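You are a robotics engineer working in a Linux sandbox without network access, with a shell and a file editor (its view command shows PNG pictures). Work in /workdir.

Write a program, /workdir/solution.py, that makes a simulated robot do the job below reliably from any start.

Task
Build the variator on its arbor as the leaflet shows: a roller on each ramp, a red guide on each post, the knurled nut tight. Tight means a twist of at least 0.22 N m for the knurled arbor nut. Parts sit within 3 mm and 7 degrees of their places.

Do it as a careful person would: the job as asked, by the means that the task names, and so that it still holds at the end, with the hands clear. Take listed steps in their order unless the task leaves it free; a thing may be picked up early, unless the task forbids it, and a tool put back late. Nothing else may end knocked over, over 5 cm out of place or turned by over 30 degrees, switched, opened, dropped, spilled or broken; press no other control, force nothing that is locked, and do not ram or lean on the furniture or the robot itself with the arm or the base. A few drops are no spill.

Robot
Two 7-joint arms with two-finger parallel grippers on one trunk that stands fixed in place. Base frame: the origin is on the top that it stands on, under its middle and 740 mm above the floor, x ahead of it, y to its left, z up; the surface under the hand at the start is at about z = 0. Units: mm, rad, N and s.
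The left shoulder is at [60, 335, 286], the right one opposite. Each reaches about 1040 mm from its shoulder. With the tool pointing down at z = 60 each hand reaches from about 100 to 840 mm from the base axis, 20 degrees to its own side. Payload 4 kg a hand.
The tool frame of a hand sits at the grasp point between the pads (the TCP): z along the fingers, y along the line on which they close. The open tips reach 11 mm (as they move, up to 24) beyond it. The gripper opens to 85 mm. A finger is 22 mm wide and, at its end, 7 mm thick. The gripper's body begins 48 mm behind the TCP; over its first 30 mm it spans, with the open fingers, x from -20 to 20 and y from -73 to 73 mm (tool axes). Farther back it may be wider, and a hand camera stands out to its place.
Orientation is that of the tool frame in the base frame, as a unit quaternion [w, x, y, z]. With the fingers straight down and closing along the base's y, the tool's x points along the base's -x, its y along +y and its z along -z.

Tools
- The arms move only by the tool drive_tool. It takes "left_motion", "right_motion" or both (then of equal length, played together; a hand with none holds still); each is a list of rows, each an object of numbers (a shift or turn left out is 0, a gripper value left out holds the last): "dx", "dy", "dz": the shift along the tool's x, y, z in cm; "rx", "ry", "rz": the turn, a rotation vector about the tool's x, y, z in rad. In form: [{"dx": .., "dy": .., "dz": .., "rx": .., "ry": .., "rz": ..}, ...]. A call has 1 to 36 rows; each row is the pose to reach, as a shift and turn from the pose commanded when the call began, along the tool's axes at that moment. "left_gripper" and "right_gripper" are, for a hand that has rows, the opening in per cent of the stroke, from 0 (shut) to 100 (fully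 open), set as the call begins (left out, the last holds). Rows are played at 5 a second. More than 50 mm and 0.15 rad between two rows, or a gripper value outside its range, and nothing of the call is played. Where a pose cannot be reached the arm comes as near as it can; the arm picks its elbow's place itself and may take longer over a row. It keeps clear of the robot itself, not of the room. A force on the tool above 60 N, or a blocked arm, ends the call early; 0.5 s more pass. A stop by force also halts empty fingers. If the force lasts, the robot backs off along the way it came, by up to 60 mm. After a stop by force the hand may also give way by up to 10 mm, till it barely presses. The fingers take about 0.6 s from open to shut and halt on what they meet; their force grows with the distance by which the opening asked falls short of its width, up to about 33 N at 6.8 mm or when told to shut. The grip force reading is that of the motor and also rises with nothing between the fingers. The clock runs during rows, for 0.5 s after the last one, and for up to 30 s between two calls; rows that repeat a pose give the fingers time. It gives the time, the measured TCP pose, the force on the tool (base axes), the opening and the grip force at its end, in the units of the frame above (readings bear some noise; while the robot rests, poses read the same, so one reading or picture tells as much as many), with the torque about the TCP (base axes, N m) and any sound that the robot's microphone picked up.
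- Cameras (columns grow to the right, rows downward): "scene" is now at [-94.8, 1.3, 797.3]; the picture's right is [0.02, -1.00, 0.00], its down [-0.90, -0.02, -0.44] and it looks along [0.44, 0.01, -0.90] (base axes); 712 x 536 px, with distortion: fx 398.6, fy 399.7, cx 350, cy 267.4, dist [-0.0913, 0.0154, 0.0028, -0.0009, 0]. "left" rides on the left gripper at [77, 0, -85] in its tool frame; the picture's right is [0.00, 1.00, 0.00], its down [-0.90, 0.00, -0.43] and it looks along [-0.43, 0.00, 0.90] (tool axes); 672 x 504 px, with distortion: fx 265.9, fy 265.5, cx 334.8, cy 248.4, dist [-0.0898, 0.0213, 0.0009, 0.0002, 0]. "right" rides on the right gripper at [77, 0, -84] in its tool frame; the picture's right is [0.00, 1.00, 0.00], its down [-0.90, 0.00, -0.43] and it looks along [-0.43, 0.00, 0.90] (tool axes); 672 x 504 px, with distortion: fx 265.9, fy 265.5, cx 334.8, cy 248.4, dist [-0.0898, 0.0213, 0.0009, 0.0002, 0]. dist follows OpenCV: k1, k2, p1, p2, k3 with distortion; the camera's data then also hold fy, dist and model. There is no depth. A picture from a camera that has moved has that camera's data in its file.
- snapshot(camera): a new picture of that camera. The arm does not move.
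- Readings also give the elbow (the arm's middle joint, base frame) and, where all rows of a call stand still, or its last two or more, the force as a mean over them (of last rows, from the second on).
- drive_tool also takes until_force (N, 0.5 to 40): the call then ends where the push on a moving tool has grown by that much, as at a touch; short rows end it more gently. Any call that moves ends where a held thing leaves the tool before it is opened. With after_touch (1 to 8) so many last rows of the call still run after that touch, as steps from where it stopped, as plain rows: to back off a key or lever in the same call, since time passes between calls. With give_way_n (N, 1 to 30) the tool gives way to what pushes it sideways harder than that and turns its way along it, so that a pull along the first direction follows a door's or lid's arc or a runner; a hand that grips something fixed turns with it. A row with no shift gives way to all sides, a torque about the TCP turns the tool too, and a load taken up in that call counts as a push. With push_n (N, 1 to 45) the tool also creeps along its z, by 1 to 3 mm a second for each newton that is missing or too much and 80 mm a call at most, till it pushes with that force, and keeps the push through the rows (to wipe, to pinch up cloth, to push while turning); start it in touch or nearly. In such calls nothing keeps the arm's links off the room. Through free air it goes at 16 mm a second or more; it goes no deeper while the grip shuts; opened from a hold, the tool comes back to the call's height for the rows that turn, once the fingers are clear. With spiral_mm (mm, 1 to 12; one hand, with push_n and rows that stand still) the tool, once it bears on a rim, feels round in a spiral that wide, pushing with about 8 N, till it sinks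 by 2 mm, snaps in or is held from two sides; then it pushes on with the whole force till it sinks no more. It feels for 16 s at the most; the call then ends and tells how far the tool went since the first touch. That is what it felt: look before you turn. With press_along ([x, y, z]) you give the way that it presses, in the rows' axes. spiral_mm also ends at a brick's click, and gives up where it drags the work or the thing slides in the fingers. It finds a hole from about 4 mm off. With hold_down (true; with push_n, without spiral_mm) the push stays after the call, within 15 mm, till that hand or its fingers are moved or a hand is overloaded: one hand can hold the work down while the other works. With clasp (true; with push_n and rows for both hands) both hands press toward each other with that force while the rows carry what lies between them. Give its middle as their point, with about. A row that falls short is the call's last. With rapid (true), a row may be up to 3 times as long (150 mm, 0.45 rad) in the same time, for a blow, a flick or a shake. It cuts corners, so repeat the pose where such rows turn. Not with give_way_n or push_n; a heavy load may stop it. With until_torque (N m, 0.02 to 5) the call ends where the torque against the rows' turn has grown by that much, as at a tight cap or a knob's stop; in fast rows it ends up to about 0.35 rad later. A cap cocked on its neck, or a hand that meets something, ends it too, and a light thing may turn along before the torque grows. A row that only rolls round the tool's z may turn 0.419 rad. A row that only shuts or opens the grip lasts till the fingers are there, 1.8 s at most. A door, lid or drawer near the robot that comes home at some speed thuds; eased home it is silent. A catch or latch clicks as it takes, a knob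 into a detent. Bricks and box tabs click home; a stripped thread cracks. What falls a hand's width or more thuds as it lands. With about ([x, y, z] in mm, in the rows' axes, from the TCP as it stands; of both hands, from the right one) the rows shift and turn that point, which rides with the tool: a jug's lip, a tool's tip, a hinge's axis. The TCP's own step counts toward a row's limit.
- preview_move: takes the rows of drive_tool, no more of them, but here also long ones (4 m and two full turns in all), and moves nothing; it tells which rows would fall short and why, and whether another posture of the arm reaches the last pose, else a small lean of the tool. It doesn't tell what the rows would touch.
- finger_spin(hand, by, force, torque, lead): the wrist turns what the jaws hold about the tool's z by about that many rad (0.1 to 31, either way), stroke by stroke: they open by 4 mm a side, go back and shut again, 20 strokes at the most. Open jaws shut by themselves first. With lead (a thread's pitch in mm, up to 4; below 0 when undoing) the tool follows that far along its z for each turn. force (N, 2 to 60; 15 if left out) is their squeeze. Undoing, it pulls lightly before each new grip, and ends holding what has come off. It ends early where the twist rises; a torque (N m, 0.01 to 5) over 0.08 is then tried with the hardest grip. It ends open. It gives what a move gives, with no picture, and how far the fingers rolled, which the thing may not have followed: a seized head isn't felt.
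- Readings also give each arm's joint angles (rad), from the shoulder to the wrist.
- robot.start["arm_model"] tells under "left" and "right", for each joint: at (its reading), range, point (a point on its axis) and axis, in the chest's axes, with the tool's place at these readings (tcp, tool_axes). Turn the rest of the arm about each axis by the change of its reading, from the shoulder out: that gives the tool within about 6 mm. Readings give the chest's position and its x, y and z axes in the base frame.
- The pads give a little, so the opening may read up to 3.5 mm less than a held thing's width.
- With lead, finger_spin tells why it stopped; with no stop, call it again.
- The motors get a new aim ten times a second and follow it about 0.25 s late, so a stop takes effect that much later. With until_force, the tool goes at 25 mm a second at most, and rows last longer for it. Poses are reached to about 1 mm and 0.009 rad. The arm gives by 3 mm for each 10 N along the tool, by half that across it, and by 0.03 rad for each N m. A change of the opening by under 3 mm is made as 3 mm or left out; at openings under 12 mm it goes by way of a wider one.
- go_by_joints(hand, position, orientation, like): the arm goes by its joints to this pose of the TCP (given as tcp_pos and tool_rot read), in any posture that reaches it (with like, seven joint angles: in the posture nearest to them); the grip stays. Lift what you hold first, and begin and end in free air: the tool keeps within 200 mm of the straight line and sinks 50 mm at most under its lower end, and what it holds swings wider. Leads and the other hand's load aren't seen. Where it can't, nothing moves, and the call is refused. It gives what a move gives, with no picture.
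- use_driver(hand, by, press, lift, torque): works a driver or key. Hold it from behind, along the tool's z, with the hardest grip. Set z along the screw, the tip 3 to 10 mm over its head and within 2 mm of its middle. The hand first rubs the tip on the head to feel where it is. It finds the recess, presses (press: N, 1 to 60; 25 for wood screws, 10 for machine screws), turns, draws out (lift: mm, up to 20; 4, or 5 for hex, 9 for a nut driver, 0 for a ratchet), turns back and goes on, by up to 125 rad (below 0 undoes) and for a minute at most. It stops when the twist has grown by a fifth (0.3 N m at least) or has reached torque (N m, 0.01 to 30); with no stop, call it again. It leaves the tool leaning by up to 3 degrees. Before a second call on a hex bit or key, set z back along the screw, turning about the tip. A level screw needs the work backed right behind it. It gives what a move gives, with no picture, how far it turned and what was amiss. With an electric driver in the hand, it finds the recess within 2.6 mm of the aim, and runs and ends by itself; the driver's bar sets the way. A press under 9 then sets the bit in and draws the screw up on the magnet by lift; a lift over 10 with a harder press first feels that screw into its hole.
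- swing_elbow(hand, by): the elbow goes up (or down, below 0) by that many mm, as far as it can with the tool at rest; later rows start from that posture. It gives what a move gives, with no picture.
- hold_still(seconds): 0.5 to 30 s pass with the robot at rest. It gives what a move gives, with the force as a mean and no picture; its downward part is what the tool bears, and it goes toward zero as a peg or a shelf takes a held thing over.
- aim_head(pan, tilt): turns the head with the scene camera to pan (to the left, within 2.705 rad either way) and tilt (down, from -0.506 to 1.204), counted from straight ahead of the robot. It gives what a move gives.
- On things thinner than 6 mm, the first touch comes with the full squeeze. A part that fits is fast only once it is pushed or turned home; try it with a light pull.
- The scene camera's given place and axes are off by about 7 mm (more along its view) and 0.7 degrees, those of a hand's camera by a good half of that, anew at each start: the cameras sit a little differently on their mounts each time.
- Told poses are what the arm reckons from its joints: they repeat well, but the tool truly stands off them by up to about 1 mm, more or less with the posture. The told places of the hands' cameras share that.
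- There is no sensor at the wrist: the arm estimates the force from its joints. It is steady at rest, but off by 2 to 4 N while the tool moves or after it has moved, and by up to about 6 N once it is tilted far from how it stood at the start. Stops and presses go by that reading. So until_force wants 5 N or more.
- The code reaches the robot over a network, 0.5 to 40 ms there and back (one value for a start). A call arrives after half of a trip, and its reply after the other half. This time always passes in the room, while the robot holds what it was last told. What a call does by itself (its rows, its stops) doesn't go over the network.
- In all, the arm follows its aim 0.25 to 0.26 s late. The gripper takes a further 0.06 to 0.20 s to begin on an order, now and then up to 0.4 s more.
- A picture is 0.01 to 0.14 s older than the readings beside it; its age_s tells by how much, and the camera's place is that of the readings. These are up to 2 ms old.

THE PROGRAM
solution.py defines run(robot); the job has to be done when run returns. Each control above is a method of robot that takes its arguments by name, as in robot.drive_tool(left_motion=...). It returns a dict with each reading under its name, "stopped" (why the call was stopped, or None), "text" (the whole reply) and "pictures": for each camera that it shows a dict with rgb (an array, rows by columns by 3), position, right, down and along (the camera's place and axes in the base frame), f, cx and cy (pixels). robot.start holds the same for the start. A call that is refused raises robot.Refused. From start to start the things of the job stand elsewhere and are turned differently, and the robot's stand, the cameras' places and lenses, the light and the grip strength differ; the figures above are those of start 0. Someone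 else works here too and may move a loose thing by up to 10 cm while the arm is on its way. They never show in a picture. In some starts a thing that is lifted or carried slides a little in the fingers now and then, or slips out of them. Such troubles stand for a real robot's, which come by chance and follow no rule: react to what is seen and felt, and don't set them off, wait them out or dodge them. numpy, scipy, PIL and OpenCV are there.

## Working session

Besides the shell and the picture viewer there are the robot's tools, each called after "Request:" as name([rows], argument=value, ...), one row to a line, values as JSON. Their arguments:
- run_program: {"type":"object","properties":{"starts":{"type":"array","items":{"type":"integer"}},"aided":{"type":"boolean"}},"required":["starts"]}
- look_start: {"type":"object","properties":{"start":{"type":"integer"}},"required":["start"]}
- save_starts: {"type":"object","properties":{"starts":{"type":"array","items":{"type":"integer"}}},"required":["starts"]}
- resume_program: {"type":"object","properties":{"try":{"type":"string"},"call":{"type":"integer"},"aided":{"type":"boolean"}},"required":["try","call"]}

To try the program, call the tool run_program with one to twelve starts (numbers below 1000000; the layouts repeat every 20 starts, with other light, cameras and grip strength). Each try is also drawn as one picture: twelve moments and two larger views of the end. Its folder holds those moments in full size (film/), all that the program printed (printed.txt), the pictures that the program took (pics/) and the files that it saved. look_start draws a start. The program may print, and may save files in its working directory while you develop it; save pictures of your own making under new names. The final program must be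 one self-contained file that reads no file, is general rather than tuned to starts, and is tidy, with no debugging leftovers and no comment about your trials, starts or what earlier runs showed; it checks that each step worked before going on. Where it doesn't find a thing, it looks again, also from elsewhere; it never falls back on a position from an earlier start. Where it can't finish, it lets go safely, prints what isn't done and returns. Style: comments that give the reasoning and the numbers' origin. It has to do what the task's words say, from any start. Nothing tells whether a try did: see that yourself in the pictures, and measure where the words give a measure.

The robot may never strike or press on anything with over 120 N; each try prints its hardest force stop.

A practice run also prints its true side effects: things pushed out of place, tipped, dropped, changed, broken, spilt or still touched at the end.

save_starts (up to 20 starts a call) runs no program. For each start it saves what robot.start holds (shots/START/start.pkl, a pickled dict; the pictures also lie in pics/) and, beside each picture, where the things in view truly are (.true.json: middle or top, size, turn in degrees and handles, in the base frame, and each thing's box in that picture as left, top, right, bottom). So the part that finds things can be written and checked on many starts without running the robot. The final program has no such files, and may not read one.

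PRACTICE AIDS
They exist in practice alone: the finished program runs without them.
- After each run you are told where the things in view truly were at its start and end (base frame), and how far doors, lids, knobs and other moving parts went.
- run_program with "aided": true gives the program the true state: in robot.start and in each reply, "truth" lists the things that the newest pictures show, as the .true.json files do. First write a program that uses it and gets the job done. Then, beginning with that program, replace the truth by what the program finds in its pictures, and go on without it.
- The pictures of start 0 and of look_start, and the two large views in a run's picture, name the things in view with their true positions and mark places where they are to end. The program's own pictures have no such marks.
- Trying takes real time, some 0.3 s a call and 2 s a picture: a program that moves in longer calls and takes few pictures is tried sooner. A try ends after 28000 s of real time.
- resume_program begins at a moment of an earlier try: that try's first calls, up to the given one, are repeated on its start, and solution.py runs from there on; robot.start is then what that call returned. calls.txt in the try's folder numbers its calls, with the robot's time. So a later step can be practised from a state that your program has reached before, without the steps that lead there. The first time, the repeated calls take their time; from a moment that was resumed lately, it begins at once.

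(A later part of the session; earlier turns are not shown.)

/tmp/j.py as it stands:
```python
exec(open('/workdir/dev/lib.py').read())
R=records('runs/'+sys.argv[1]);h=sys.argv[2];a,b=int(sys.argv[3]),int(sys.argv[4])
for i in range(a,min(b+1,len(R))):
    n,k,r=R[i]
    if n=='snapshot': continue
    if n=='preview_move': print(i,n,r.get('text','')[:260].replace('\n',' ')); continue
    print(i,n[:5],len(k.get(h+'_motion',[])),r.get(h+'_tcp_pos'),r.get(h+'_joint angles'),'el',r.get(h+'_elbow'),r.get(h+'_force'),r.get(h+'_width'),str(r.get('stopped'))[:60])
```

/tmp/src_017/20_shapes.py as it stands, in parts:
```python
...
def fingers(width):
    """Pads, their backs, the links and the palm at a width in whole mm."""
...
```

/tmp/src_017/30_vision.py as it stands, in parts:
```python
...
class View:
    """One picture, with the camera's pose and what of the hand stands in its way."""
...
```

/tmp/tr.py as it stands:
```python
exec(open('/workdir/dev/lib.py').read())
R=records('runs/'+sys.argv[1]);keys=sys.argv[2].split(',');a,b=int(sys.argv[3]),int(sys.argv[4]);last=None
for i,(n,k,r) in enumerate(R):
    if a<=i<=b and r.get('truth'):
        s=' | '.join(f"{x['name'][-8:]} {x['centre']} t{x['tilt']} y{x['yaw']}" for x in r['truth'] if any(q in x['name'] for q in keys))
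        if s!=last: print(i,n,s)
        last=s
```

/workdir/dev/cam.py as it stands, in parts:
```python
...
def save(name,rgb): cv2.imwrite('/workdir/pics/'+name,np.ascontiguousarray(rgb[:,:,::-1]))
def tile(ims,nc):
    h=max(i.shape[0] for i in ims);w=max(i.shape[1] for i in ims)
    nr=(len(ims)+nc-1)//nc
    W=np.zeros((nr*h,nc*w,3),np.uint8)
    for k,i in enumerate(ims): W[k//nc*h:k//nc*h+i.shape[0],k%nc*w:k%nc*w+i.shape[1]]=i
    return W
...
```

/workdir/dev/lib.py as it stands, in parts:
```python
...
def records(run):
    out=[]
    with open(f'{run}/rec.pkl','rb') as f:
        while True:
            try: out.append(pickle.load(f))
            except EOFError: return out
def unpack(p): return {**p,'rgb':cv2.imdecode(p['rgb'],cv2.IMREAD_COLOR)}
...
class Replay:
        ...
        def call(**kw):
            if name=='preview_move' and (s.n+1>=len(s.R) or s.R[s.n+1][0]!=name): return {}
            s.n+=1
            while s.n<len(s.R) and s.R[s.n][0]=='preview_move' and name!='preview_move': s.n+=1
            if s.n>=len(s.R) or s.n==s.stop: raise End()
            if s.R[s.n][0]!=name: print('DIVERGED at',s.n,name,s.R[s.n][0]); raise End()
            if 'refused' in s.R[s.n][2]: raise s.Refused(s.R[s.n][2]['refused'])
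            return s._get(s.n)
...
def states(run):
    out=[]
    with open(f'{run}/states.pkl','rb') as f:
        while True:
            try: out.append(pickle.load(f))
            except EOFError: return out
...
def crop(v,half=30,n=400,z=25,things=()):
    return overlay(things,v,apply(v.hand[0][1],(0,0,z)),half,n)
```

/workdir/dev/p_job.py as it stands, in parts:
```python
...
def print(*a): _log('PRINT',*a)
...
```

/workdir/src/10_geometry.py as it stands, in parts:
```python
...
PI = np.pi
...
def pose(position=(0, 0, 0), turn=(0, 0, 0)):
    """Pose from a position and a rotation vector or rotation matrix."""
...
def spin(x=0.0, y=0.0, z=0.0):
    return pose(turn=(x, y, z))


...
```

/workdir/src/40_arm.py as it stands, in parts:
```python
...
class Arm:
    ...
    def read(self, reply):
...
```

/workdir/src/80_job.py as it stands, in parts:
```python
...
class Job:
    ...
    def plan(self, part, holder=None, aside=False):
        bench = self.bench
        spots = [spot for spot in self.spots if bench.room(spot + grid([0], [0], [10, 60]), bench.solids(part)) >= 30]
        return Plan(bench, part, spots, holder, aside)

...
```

View /workdir/pics/a.png

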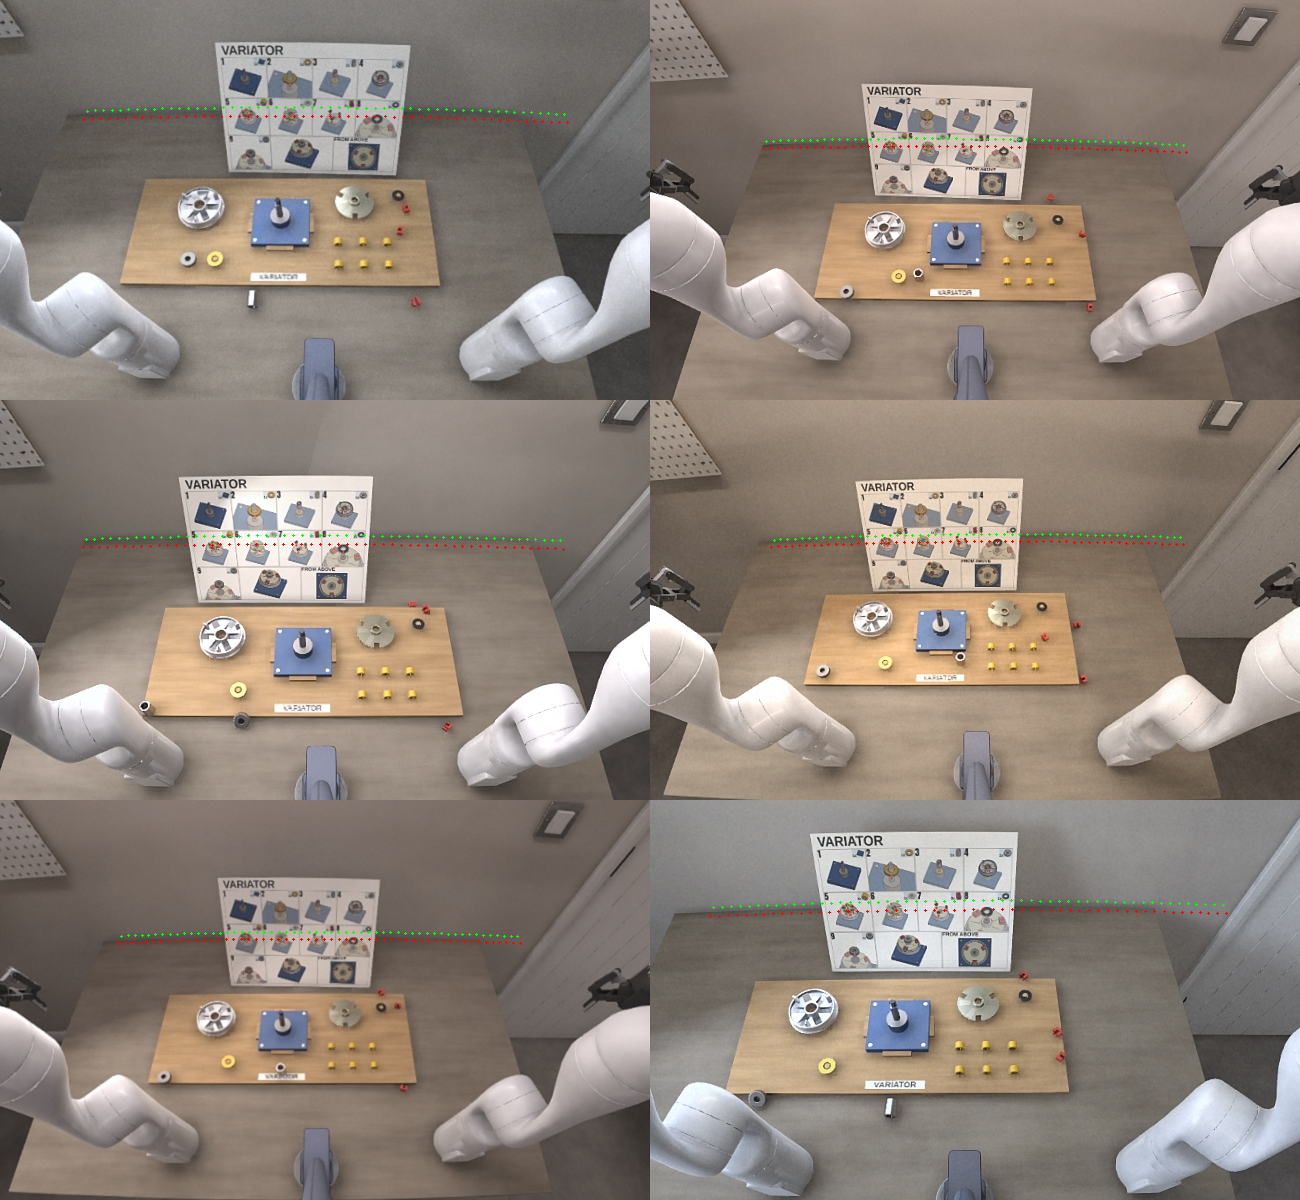

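```bash
cd /workdir && cat > /tmp/t10.py <<'E'
exec(open('/workdir/dev/lib.py').read())
import resource,time,faulthandler
resource.setrlimit(resource.RLIMIT_AS,(3500<<20,3500<<20))
faulthandler.dump_traceback_later(60,exit=True)
run='runs/022_start10';st=states(run)[-1]
J=Job(Replay(run));b=J.bench
b.arbor,b.board,b.leaflet,J.spots=st['arbor'],st['board'],st['leaflet'],st['spots']
for p,(T,f,n) in zip(b.parts,st['parts']): p.pose,p.fitted,p.staged=T,f,n
part=[p for p in b.parts if not p.fitted][0]
part.pose=pose((309.48,-12.1,21))@spin(z=np.radians(-65.8))@spin(y=PI/2)
for p in b.parts: print(p.kind.name,p.pose[:3,3])
t=time.time()
try: pl=J.plan(part);print(pl.cost)
except Miss as m: print(m)
print(time.time()-t,resource.getrusage(0).ru_maxrss/1e3)
E
python /tmp/t10.py 2>&1 | tail -32; awk '/CHECKPOINT 10 /{f=1} f' runs/022_start12/log.txt | head -24 | sed 's/  */ /g' | cut -c1-200; python /tmp/j.py 022_start12 right 530 545 | cut -c1-260
```

```text
spacer [360.47  90.52  54.5 ]
drive boss [360.48  91.53  73.5 ]
pulley [360.48  91.53  57.  ]
roller [360.57  66.33  77.3 ]
roller [309.48 -12.1   21.  ]
roller [ 310.75 -149.55   21.  ]
roller [310.67 -94.57  21.  ]
roller [256.04 -39.1   21.  ]
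roller [255.75 -94.71  21.  ]
ramp plate [415.59 -79.37  20.  ]
guide [ 538.15 -217.15    6.  ]
guide [299.75   0.98  20.5 ]
guide [181.99  14.78   8.5 ]
washer [ 436.06 -184.53   21.5 ]
nut [178.95 351.95   9.62]
7.0680850219726565
5.405965566635132 808.744
[498 553s] CHECKPOINT 10 missing [] cpu 136
[509 567s] FOUND guide [ 137.46 -271.52 8.5 ] tilt 180 yaw 48.6 m 0.53 true-est [-0.46 -0.48 0.5 ] tilt 180 yaw 48.0
[509 567s] plan right cost 33.4 span 12 stage rise 0.0 lean 0.79 [ 0. -0. 23.7]
[537 583s] PRINT no clear way for the right arm
[547 591s] FOUND guide [ 137.55 -271.61 8.5 ] tilt 180 yaw 48.6 m 0.57 true-est [-0.55 -0.39 0.5 ] tilt 180 yaw 48.0
[547 591s] plan right cost 41.4 span 12 stage rise 0.0 lean 0.79 [-0. 0. 23.7]
[575 606s] PRINT no clear way for the right arm
[585 613s] FOUND guide [ 137.34 -271.47 8.5 ] tilt 180 yaw 48.8 m 0.56 true-est [-0.34 -0.53 0.5 ] tilt 180 yaw 48.0
[585 613s] plan right cost 49.4 span 12 stage rise 0.0 lean 0.79 [ 0. 0. 23.7]
[613 630s] PRINT no clear way for the right arm
[623 638s] FOUND guide [ 137.36 -271.43 8.5 ] tilt 180 yaw 48.6 m 0.55 true-est [-0.36 -0.57 0.5 ] tilt 180 yaw 48.0
[623 638s] plan right cost 57.4 span 12 stage rise 0.0 lean 0.79 [ 0. 0. 23.7]
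[651 654s] PRINT no clear way for the right arm
[661 662s] FOUND guide [ 137.28 -271.52 8.5 ] tilt 180 yaw 48.8 m 0.55 true-est [-0.28 -0.48 0.5 ] tilt 180 yaw 48.0
[661 662s] plan right cost 65.4 span 12 stage rise 0.0 lean 0.79 [ 0. -0. 23.7]
[689 678s] PRINT no clear way for the right arm
[699 685s] FOUND guide [ 137.58 -271.51 8.5 ] tilt 180 yaw 48.9 m 0.57 true-est [-0.58 -0.49 0.5 ] tilt 180 yaw 48.0
[699 685s] plan right cost 73.2 span 12 stage rise 0.0 lean 0.79 [ 0. -0. 23.7]
[727 702s] PRINT no clear way for the right arm
[737 709s] FOUND guide [ 137.39 -271.66 8.5 ] tilt 180 yaw 48.7 m 0.57 true-est [-0.39 -0.34 0.5 ] tilt 180 yaw 48.0
[737 709s] plan right cost 81.4 span 12 stage rise 0.0 lean 0.79 [ 0. -0. 23.7]
[765 724s] PRINT no clear way for the right arm
[775 732s] FOUND guide [ 137.24 -271.7 8.5 ] tilt 180 yaw 48.4 m 0.56 true-est [-0.24 -0.3 0.5 ] tilt 180 yaw 48.0
[775 732s] plan right cost 89.6 span 12 stage rise 0.0 lean 0.79 [ 0. -0. 23.7]
530 preview_move right hand would fall short: row 11 (row 11: the arm would meet the robot's body; short by 11.0 mm and 0.0 rad; no clear posture reaches the last pose from here; it does with the tool turned by [-0.279, 0.244, 0.367] rad about the base axes)
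531 preview_move right hand would fall short: row 11 (row 11: the arm would meet the robot's body; short by 12.0 mm and 0.0 rad; no clear posture reaches the last pose from here; it does with the tool turned by [-0.279, 0.244, 0.367] rad about the base axes)
532 preview_move right hand would fall short: row 11 (row 11: the arm would meet the robot's body; short by 11.0 mm and 0.0 rad; no clear posture reaches the last pose from here; it does with the tool turned by [-0.279, 0.244, 0.367] rad about the base axes)
533 preview_move right hand would fall short: row 10, 11 (row 10: the arm would meet the robot's body; short by 8.0 mm and 0.017 rad; no clear posture reaches the last pose from here; it does with the tool turned by [-0.279, 0.244, 0.367] rad about the base ax
534 preview_move right hand would fall short: row 11 (row 11: the arm would meet the robot's body; short by 16.0 mm and 0.0 rad; no clear posture reaches the last pose from here; it does with the tool turned by [-0.279, 0.244, 0.367] rad about the base axes)
535 preview_move right hand would fall short: row 11 (row 11: the arm would meet the robot's body; short by 12.0 mm and 0.0 rad; no clear posture reaches the last pose from here; it does with the tool turned by [-0.279, 0.244, 0.367] rad about the base axes)
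536 preview_move right hand would fall short: row 11 (row 11: the arm would meet the robot's body; short by 20.0 mm and 0.0 rad; no clear posture reaches the last pose from here; it does with the tool turned by [-0.279, 0.244, 0.367] rad about the base axes)
537 preview_move right hand would fall short: row 11 (row 11: the arm would meet the robot's body; short by 14.0 mm and 0.0 rad; no clear posture reaches the last pose from here; it does with the tool turned by [-0.279, 0.244, 0.367] rad about the base axes)
538 drive 1 [469.3, -235.7, 200.5] [-0.478, 0.634, -1.112, 1.731, 0.611, 1.173, -0.843] el [272.9, -450.0, 629.0] [-0.2, 0.6, 1.1] 85.1 None
539 preview_move every row is in reach
540 drive 11 [188.3, -301.3, 73.5] [-0.192, 0.981, -1.004, 2.248, 0.682, 1.225, -0.77] el [398.0, -404.1, 524.9] [-0.9, 0.6, -0.1] 85.1 None
542 preview_move every row is in reach
543 drive 4 [125.4, -281.1, 106.5] [-0.099, 0.887, -1.117, 2.368, 0.534, 1.134, -0.899] el [379.8, -370.9, 556.2] [-1.3, 0.3, 0.1] 85.1 None
545 preview_move every row is in reach
```

```bash
cd /workdir && for s in 6 7 17 19; do echo "== $s"; grep -B5 -A7 "fingers met" runs/022_start$s/log.txt | grep -v -E "held true|turn |pulley \[|plate \[" | sed 's/  */ /g; s/the force on the tool changed.*/touch/' | cut -c1-170; done; echo == 12; grep -B6 -A8 "jaws shut to" runs/022_start12/log.txt | sed 's/  */ /g' | cut -c1-170
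```

```text
== 6
[336 378s] seat off [-0.11 0.37 -0. ] angle 0.3
[336 378s] CHECKPOINT 7 missing [] cpu 124
[345 384s] FOUND roller [309.92 -40.11 21. ] tilt 90 yaw 0.3 m 0.60 true-est [0.08 0.11 0. ] tilt 90 yaw -90.0
[345 384s] plan right cost 2.5 span 14 seat rise 5.25 lean 0.00 [ 4. -0. 28.68]
[349 387s] hover [-0.37 -0.08 0. ] score 0.58
[351 390s] PRINT the fingers met something beside the roller
[362 398s] FOUND roller [309.8 -40.12 21. ] tilt 90 yaw -0.1 m 0.59 true-est [0.2 0.12 0. ] tilt 90 yaw -90.0
[362 398s] plan left cost 4.1 span 14 seat rise 5.25 lean 0.26 [ 4. -0. 28.68]
[370 414s] hover [0.13 0.4 0. ] score 0.53
[373 419s] grip [ 0.24 0.63 -0.07] width 13.9 14 [ 1.2 -1.3 0.9]
[377 426s] load 0.39 [ 0.16 -0.19 0.03] [ 0. -0. -0.26] w 13.9
== 7
[444 489s] seat off [ 0.5 -0.49 0.29] angle 0.0
[444 489s] CHECKPOINT 10 missing [] cpu 132
[455 502s] FOUND guide [ 141.68 -290.22 8.5 ] tilt 0 yaw -102.5 m 0.61 true-est [0.32 0.22 0.5 ] tilt 0 yaw -102.0
[455 502s] plan left cost 12.3 span 12 stage rise 0.0 lean 0.26 [-4. 0. 21.2]
[462 518s] hover [0.49 0.57 0. ] score 0.60
[464 520s] PRINT the fingers met something beside the guide
[478 540s] FOUND guide [ 141.64 -290.15 8.5 ] tilt 0 yaw -102.8 m 0.61 true-est [0.36 0.15 0.5 ] tilt 0 yaw -102.0
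[478 540s] plan left cost 13.8 span 18 seat rise 0.75 lean 0.52 [ 6.12 -0. 27.77]
[485 554s] hover [0.68 0.97 0. ] score 0.59
[487 557s] PRINT the fingers met something beside the guide
[501 576s] FOUND guide [ 141.61 -290.19 8.5 ] tilt 0 yaw -102.5 m 0.62 true-est [0.39 0.19 0.5 ] tilt 0 yaw -102.0
[501 576s] plan left cost 15.3 span 12 stage rise 0.0 lean 0.26 [-4. -0. 21.2]
[508 591s] hover [0.61 0.35 0. ] score 0.60
[510 594s] PRINT the fingers met something beside the guide
[524 612s] FOUND guide [ 141.97 -290.18 8.5 ] tilt 0 yaw -102.3 m 0.60 true-est [0.03 0.18 0.5 ] tilt 0 yaw -102.0
[524 612s] plan left cost 16.9 span 18 seat rise 0.75 lean 0.52 [ 6.13 -0. 27.77]
[531 627s] hover [0.36 1.23 0. ] score 0.63
[533 630s] PRINT the fingers met something beside the guide
[547 648s] FOUND guide [ 141.73 -290.31 8.5 ] tilt 0 yaw -102.7 m 0.61 true-est [0.27 0.31 0.5 ] tilt 0 yaw -102.0
[547 648s] plan left cost 18.3 span 12 stage rise 0.0 lean 0.26 [-4. -0. 21.2]
[554 663s] hover [0.12 0.57 0. ] score 0.61
[557 667s] grip [ 0.05 -0.24 0.16] width 11.9 12 [ 1.1 -0.8 -0.2]
[561 672s] load 0.38 [-0.38 -0.04 -0.11] [-0.01 0.49 0.04] w 11.9
== 17
[641 687s] pause [-0.05 -0.35 5.52]
[642 688s] down False [-0.35 0.75 -0.58] [1.6 0.5 2.7]
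[654 696s] FOUND nut [179.18 -61.95 7.5 ] tilt 0 yaw -29.9 m 0.47 true-est [-0.18 -0.05 0.5 ] tilt 0 yaw 177.0
[654 696s] plan left cost 0.9 span 34 seat rise 0.0 lean 0.00 [ 0. -0. 18.54]
[661 709s] hover [0.09 0.62 0. ] score 0.35
[663 712s] PRINT the fingers met something beside the nut
[674 720s] FOUND nut [179.15 -61.85 7.5 ] tilt 0 yaw -6.9 m 0.52 true-est [-0.15 -0.15 0.5 ] tilt 0 yaw 177.0
[674 720s] plan left cost 0.3 span 34 seat rise 0.0 lean 0.00 [-0. 0. 18.54]
[678 724s] hover [0.16 0.2 0. ] score 0.36
[681 728s] grip [ 0.79 -0.36 -0.34] width 34.0 34 [-0.5 0. -0.9]
[685 732s] load 0.46 [-0.03 0.16 0.14] [-0.19 -0.85 -0.01] w 34.0
== 19
[614 667s] seat off [ 0.34 0.15 -0.5 ] angle 0.0
[614 667s] CHECKPOINT 14 missing [] cpu 155
[623 675s] FOUND nut [188.08 381.68 7.5 ] tilt 0 yaw 46.9 m 0.50 true-est [0.92 0.32 0.5 ] tilt 0 yaw 129.0
[623 675s] plan right cost 2.8 span 34 seat rise 0.0 lean 0.00 [ 8. -0. 18.54]
[630 689s] hover [0.41 0.41 0. ] score 0.42
[632 692s] PRINT the fingers met something beside the nut
[647 711s] FOUND nut [188.16 381.64 7.5 ] tilt 0 yaw -174.4 m 0.53 true-est [0.84 0.36 0.5 ] tilt 0 yaw 129.0
[647 711s] plan right cost 2.7 span 34 seat rise 0.0 lean 0.00 [ 8. 0. 18.54]
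[654 724s] hover [0.21 0.86 0. ] score 0.43
[657 728s] grip [-0.17 -0.04 -0.34] width 34.0 34 [-1.4 0.6 -0.2]
[661 734s] load 0.45 [-0.83 0.05 -0.45] [ 0.11 -2.11 0.01] w 34.0
== 12
[202 265s] seat off [-0.17 -0.8 0.05] angle 0.0
[202 265s] CHECKPOINT 3 missing [] cpu 99
[211 273s] FOUND roller [ 260.49 -199.95 21. ] tilt 90 yaw -0.6 m 0.64 true-est [-0.49 -0.05 0. ] tilt 90 yaw -90.0
[211 273s] plan left cost 3.2 span 14 seat rise 5.25 lean 0.00 [ 4. -0. 28.68]
[218 286s] hover [-0.25 -0.29 0. ] score 0.56
[221 291s] grip [ 0.12 0.14 -0.18] width 0.0 14 [-1.4 -0.2 1.1]
[221 291s] PRINT the jaws shut to 0 mm on the roller
[232 299s] PRINT The roller is not where it was; looking round there.
[250 312s] FOUND roller [ 345.82 -188.98 21. ] tilt 90 yaw 150.4 m 0.65 true-est [ 0.18 -0.02 0. ] tilt 90 yaw 61.0
[250 312s] plan left cost 2.5 span 14 seat rise 5.25 lean 0.00 [-4. -0. 28.68]
[254 314s] hover [-0.16 0.62 0. ] score 0.61
[257 319s] grip [-0.8 0. 0.12] width 14.1 14 [-2.1 -2.6 2.1]
[258 321s] held true-est [ 0.56 0.05 -0.09] tilt 90 yaw 60.0 est tilt 90
[261 324s] alt 0.12 [1.47 0. 3.89] [-0. 30. 0.02]
[261 324s] alt 0.12 [ 1.96 -0. 3.14] [-0. 6. 0.02]
```

```bash
cd /workdir && cat > /tmp/m.py <<'E'
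exec(open('/workdir/dev/lib.py').read())
R=records('runs/'+sys.argv[1]);h=sys.argv[2]
for i in map(int,sys.argv[3:]):
  for j in range(i-4,i+1):
    n,k,r=R[j]
    if n=='drive_tool':
        m=k[h+'_motion'][-1];print(j,len(k[h+'_motion']),'d',np.array([m[q]*10 for q in('dx','dy','dz')]),r[h+'_tcp_pos'],r[h+'_force'],r[h+'_width'],k.get('until_force'),str(r['stopped'])[:80])
  print()
E
python /tmp/m.py 022_start6 right 351; python /tmp/m.py 022_start7 left 464 487 510 557; python /tmp/m.py 022_start17 left 663; python /tmp/m.py 022_start19 right 632; python /tmp/tr.py 022_start12 weight 216 224 | cut -c1-330
```

```text
347 4 d [21.61 55.2   4.26] [310.6, -43.6, 81.3] [0.4, -0.6, 1.6] 20.4 None None
350 3 d [-0.26 -0.59  7.87] [310.1, -44.5, 73.3] [0.4, -0.4, 2.4] 20.4 None None
351 6 d [ 0.31 -0.58 23.62] [309.7, -43.5, 53.2] [0.2, -1.7, 9.2] 20.7 10 None

460 17 d [-430.12  313.84  237.12] [150.5, -291.8, 59.8] [1.4, 0.8, 0.3] 19.2 None None
463 3 d [ 2.68 -0.38  7.45] [152.1, -292.1, 51.1] [1.1, -1.5, 0.5] 19.2 None None
464 6 d [ 5.26 -0.28 22.57] [150.4, -292.0, 29.5] [0.6, -1.5, 1.9] 19.2 10 None

483 17 d [-503.7  -210.68  127.17] [143.0, -281.2, 66.9] [1.0, 0.9, -1.0] 25.2 None None
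486 3 d [4.35 0.9  6.06] [144.4, -280.9, 58.8] [0.8, 0.3, -1.3] 25.2 None None
487 6 d [11.64 -0.25 20.05] [144.0, -281.1, 38.0] [0.6, 0.3, 4.1] 25.2 10 None

506 18 d [-420.07  282.45  280.63] [149.0, -292.1, 61.2] [0.9, -1.2, 1.0] 19.2 None None
509 4 d [ 4.15 -0.7   8.21] [151.0, -292.1, 52.4] [0.8, -0.6, 1.5] 19.2 None None
510 7 d [ 6.62 -0.26 23.55] [150.4, -292.4, 29.6] [-1.2, -0.6, 3.0] 19.2 10 None

555 4 d [ 3.97 -0.2   7.67] [151.3, -291.6, 52.2] [1.2, -0.7, 1.1] 19.2 None None
556 7 d [ 5.86  0.15 23.54] [150.1, -292.5, 28.3] [0.9, -0.2, 0.5] 19.2 10 None
557 1 d [ 0. -0.  0.] [151.0, -292.1, 28.1] [1.1, -0.8, -0.2] 11.9 None None

659 13 d [-139.04  351.67  159.32] [179.2, -62.1, 59.2] [0.1, 1.2, 0.4] 40.8 None None
662 4 d [-0.67 -0.29  8.93] [179.5, -61.2, 50.0] [0.7, -0.3, 0.1] 40.8 None None
663 6 d [-0.08  0.3  23.96] [179.4, -61.3, 28.1] [-0.1, 2.4, 4.7] 41.1 10 None

628 19 d [-248.29 -552.44  151.83] [181.8, 373.9, 59.7] [0.4, 0.5, -1.2] 41.2 None None
631 4 d [2.03 1.7  9.32] [184.5, 374.8, 49.9] [-0.6, 1.3, 1.4] 41.2 None None
632 6 d [ 0.28  0.06 23.86] [184.2, 375.3, 34.1] [-2.0, -4.2, 8.5] 41.5 10 None

216 drive_tool r weight [205.0, -90.0, 21.0] t90 y-90.0 | r weight [205.0, -145.0, 21.0] t90 y-90.0 | r weight [205.0, -200.0, 21.0] t90 y-90.0 | r weight [260.0, -90.0, 21.0] t90 y-90.0 | r weight [260.0, -145.0, 21.0] t90 y-90.0 | r weight [260.0, -200.0, 21.0] t90 y-90.0
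219 drive_tool r weight [205.0, -90.0, 21.0] t90 y-90.0 | r weight [205.0, -145.0, 21.0] t90 y-90.0 | r weight [205.0, -200.0, 21.0] t90 y-90.0 | r weight [260.0, -90.0, 21.0] t90 y-90.0 | r weight [260.0, -145.0, 21.0] t90 y-90.0 | r weight [346.0, -189.0, 21.0] t90 y61.0
```

```bash
cd /workdir && cat > /tmp/pp.py <<'E'
# pp.py RUN cam call... : crops round the fingertips from any call that holds a picture
exec(open('/workdir/dev/lib.py').read())
R=records('runs/'+sys.argv[1]);h=sys.argv[2];f=states('runs/'+sys.argv[1])[0]['fix'][h=='right'];ims=[];half=float(sys.argv[3])
for i in map(int,sys.argv[4:]):
    r=R[i][2];p=r.get('pictures',{}).get(h)
    if p is None: print(i,'no picture',R[i][0]);continue
    j=i
    while h+'_tool_rot' not in R[j][2]: j-=1
    q=R[j][2];w,*x=q[h+'_tool_rot'];T=pose(q[h+'_tcp_pos'],Rotation.from_quat([*x,w]).as_matrix())
    v=View(unpack(p),f,[(fingers(20),T)]);ims.append(crop(v,half,400))
cam.save('a.png',cam.tile(ims,3))
E
python /tmp/pp.py 022_start6 right 40 349 350 351 352; python /tmp/j.py 022_start6 right 347 354 | cut -c1-200; python /tmp/tr.py 022_start6 weight 347 354 | cut -c1-400;
```

```text
350 no picture drive_tool
351 no picture drive_tool
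352 no picture drive_tool
347 drive 4 [310.6, -43.6, 81.3] [0.312, 0.663, -0.775, 2.021, 0.693, 0.74, 0.058] el [305.1, -257.9, 620.0] [0.4, -0.6, 1.6] 20.4 None
348 preview_move every row is in reach
350 drive 3 [310.1, -44.5, 73.3] [0.326, 0.672, -0.754, 2.033, 0.712, 0.714, 0.04] el [306.9, -253.8, 618.0] [0.4, -0.4, 2.4] 20.4 None
351 drive 6 [309.7, -43.5, 53.2] [0.353, 0.712, -0.712, 2.044, 0.75, 0.663, 0.014] el [317.9, -242.1, 606.9] [0.2, -1.7, 9.2] 20.7 None
352 drive 1 [309.8, -43.3, 53.4] [0.354, 0.714, -0.712, 2.042, 0.749, 0.668, 0.014] el [317.9, -242.1, 606.9] [0.9, 1.0, 3.0] 23.1 None
353 drive 8 [309.4, -44.2, 90.3] [0.297, 0.646, -0.792, 2.012, 0.658, 0.763, 0.089] el [301.0, -264.2, 625.0] [0.2, -1.0, 1.0] 23.5 None
354 preview_move every row is in reach
347 drive_tool r weight [286.0, -37.0, 21.0] t90 y-65.0 | r weight [381.0, 77.0, 77.0] t90 y-31.0 | r weight [338.0, 77.0, 77.0] t90 y-151.0 | r weight [310.0, -40.0, 21.0] t90 y-90.0 | r weight [338.0, 103.0, 77.0] t90 y148.0 | r weight [360.0, 65.0, 77.0] t90 y-91.0
351 drive_tool r weight [286.0, -36.0, 21.0] t87 y-70.0 | r weight [381.0, 77.0, 77.0] t90 y-31.0 | r weight [338.0, 77.0, 77.0] t90 y-151.0 | r weight [310.0, -40.0, 21.0] t90 y-90.0 | r weight [338.0, 103.0, 77.0] t90 y148.0 | r weight [360.0, 65.0, 77.0] t90 y-91.0
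352 drive_tool r weight [285.0, -37.0, 21.0] t92 y-61.0 | r weight [381.0, 77.0, 77.0] t90 y-31.0 | r weight [338.0, 77.0, 77.0] t90 y-151.0 | r weight [310.0, -40.0, 21.0] t90 y-90.0 | r weight [338.0, 103.0, 77.0] t90 y148.0 | r weight [360.0, 65.0, 77.0] t90 y-91.0
353 drive_tool r weight [285.0, -37.0, 21.0] t90 y-66.0 | r weight [381.0, 77.0, 77.0] t90 y-31.0 | r weight [338.0, 77.0, 77.0] t90 y-151.0 | r weight [310.0, -40.0, 21.0] t90 y-90.0 | r weight [338.0, 103.0, 77.0] t90 y148.0 | r weight [360.0, 65.0, 77.0] t90 y-91.0
```

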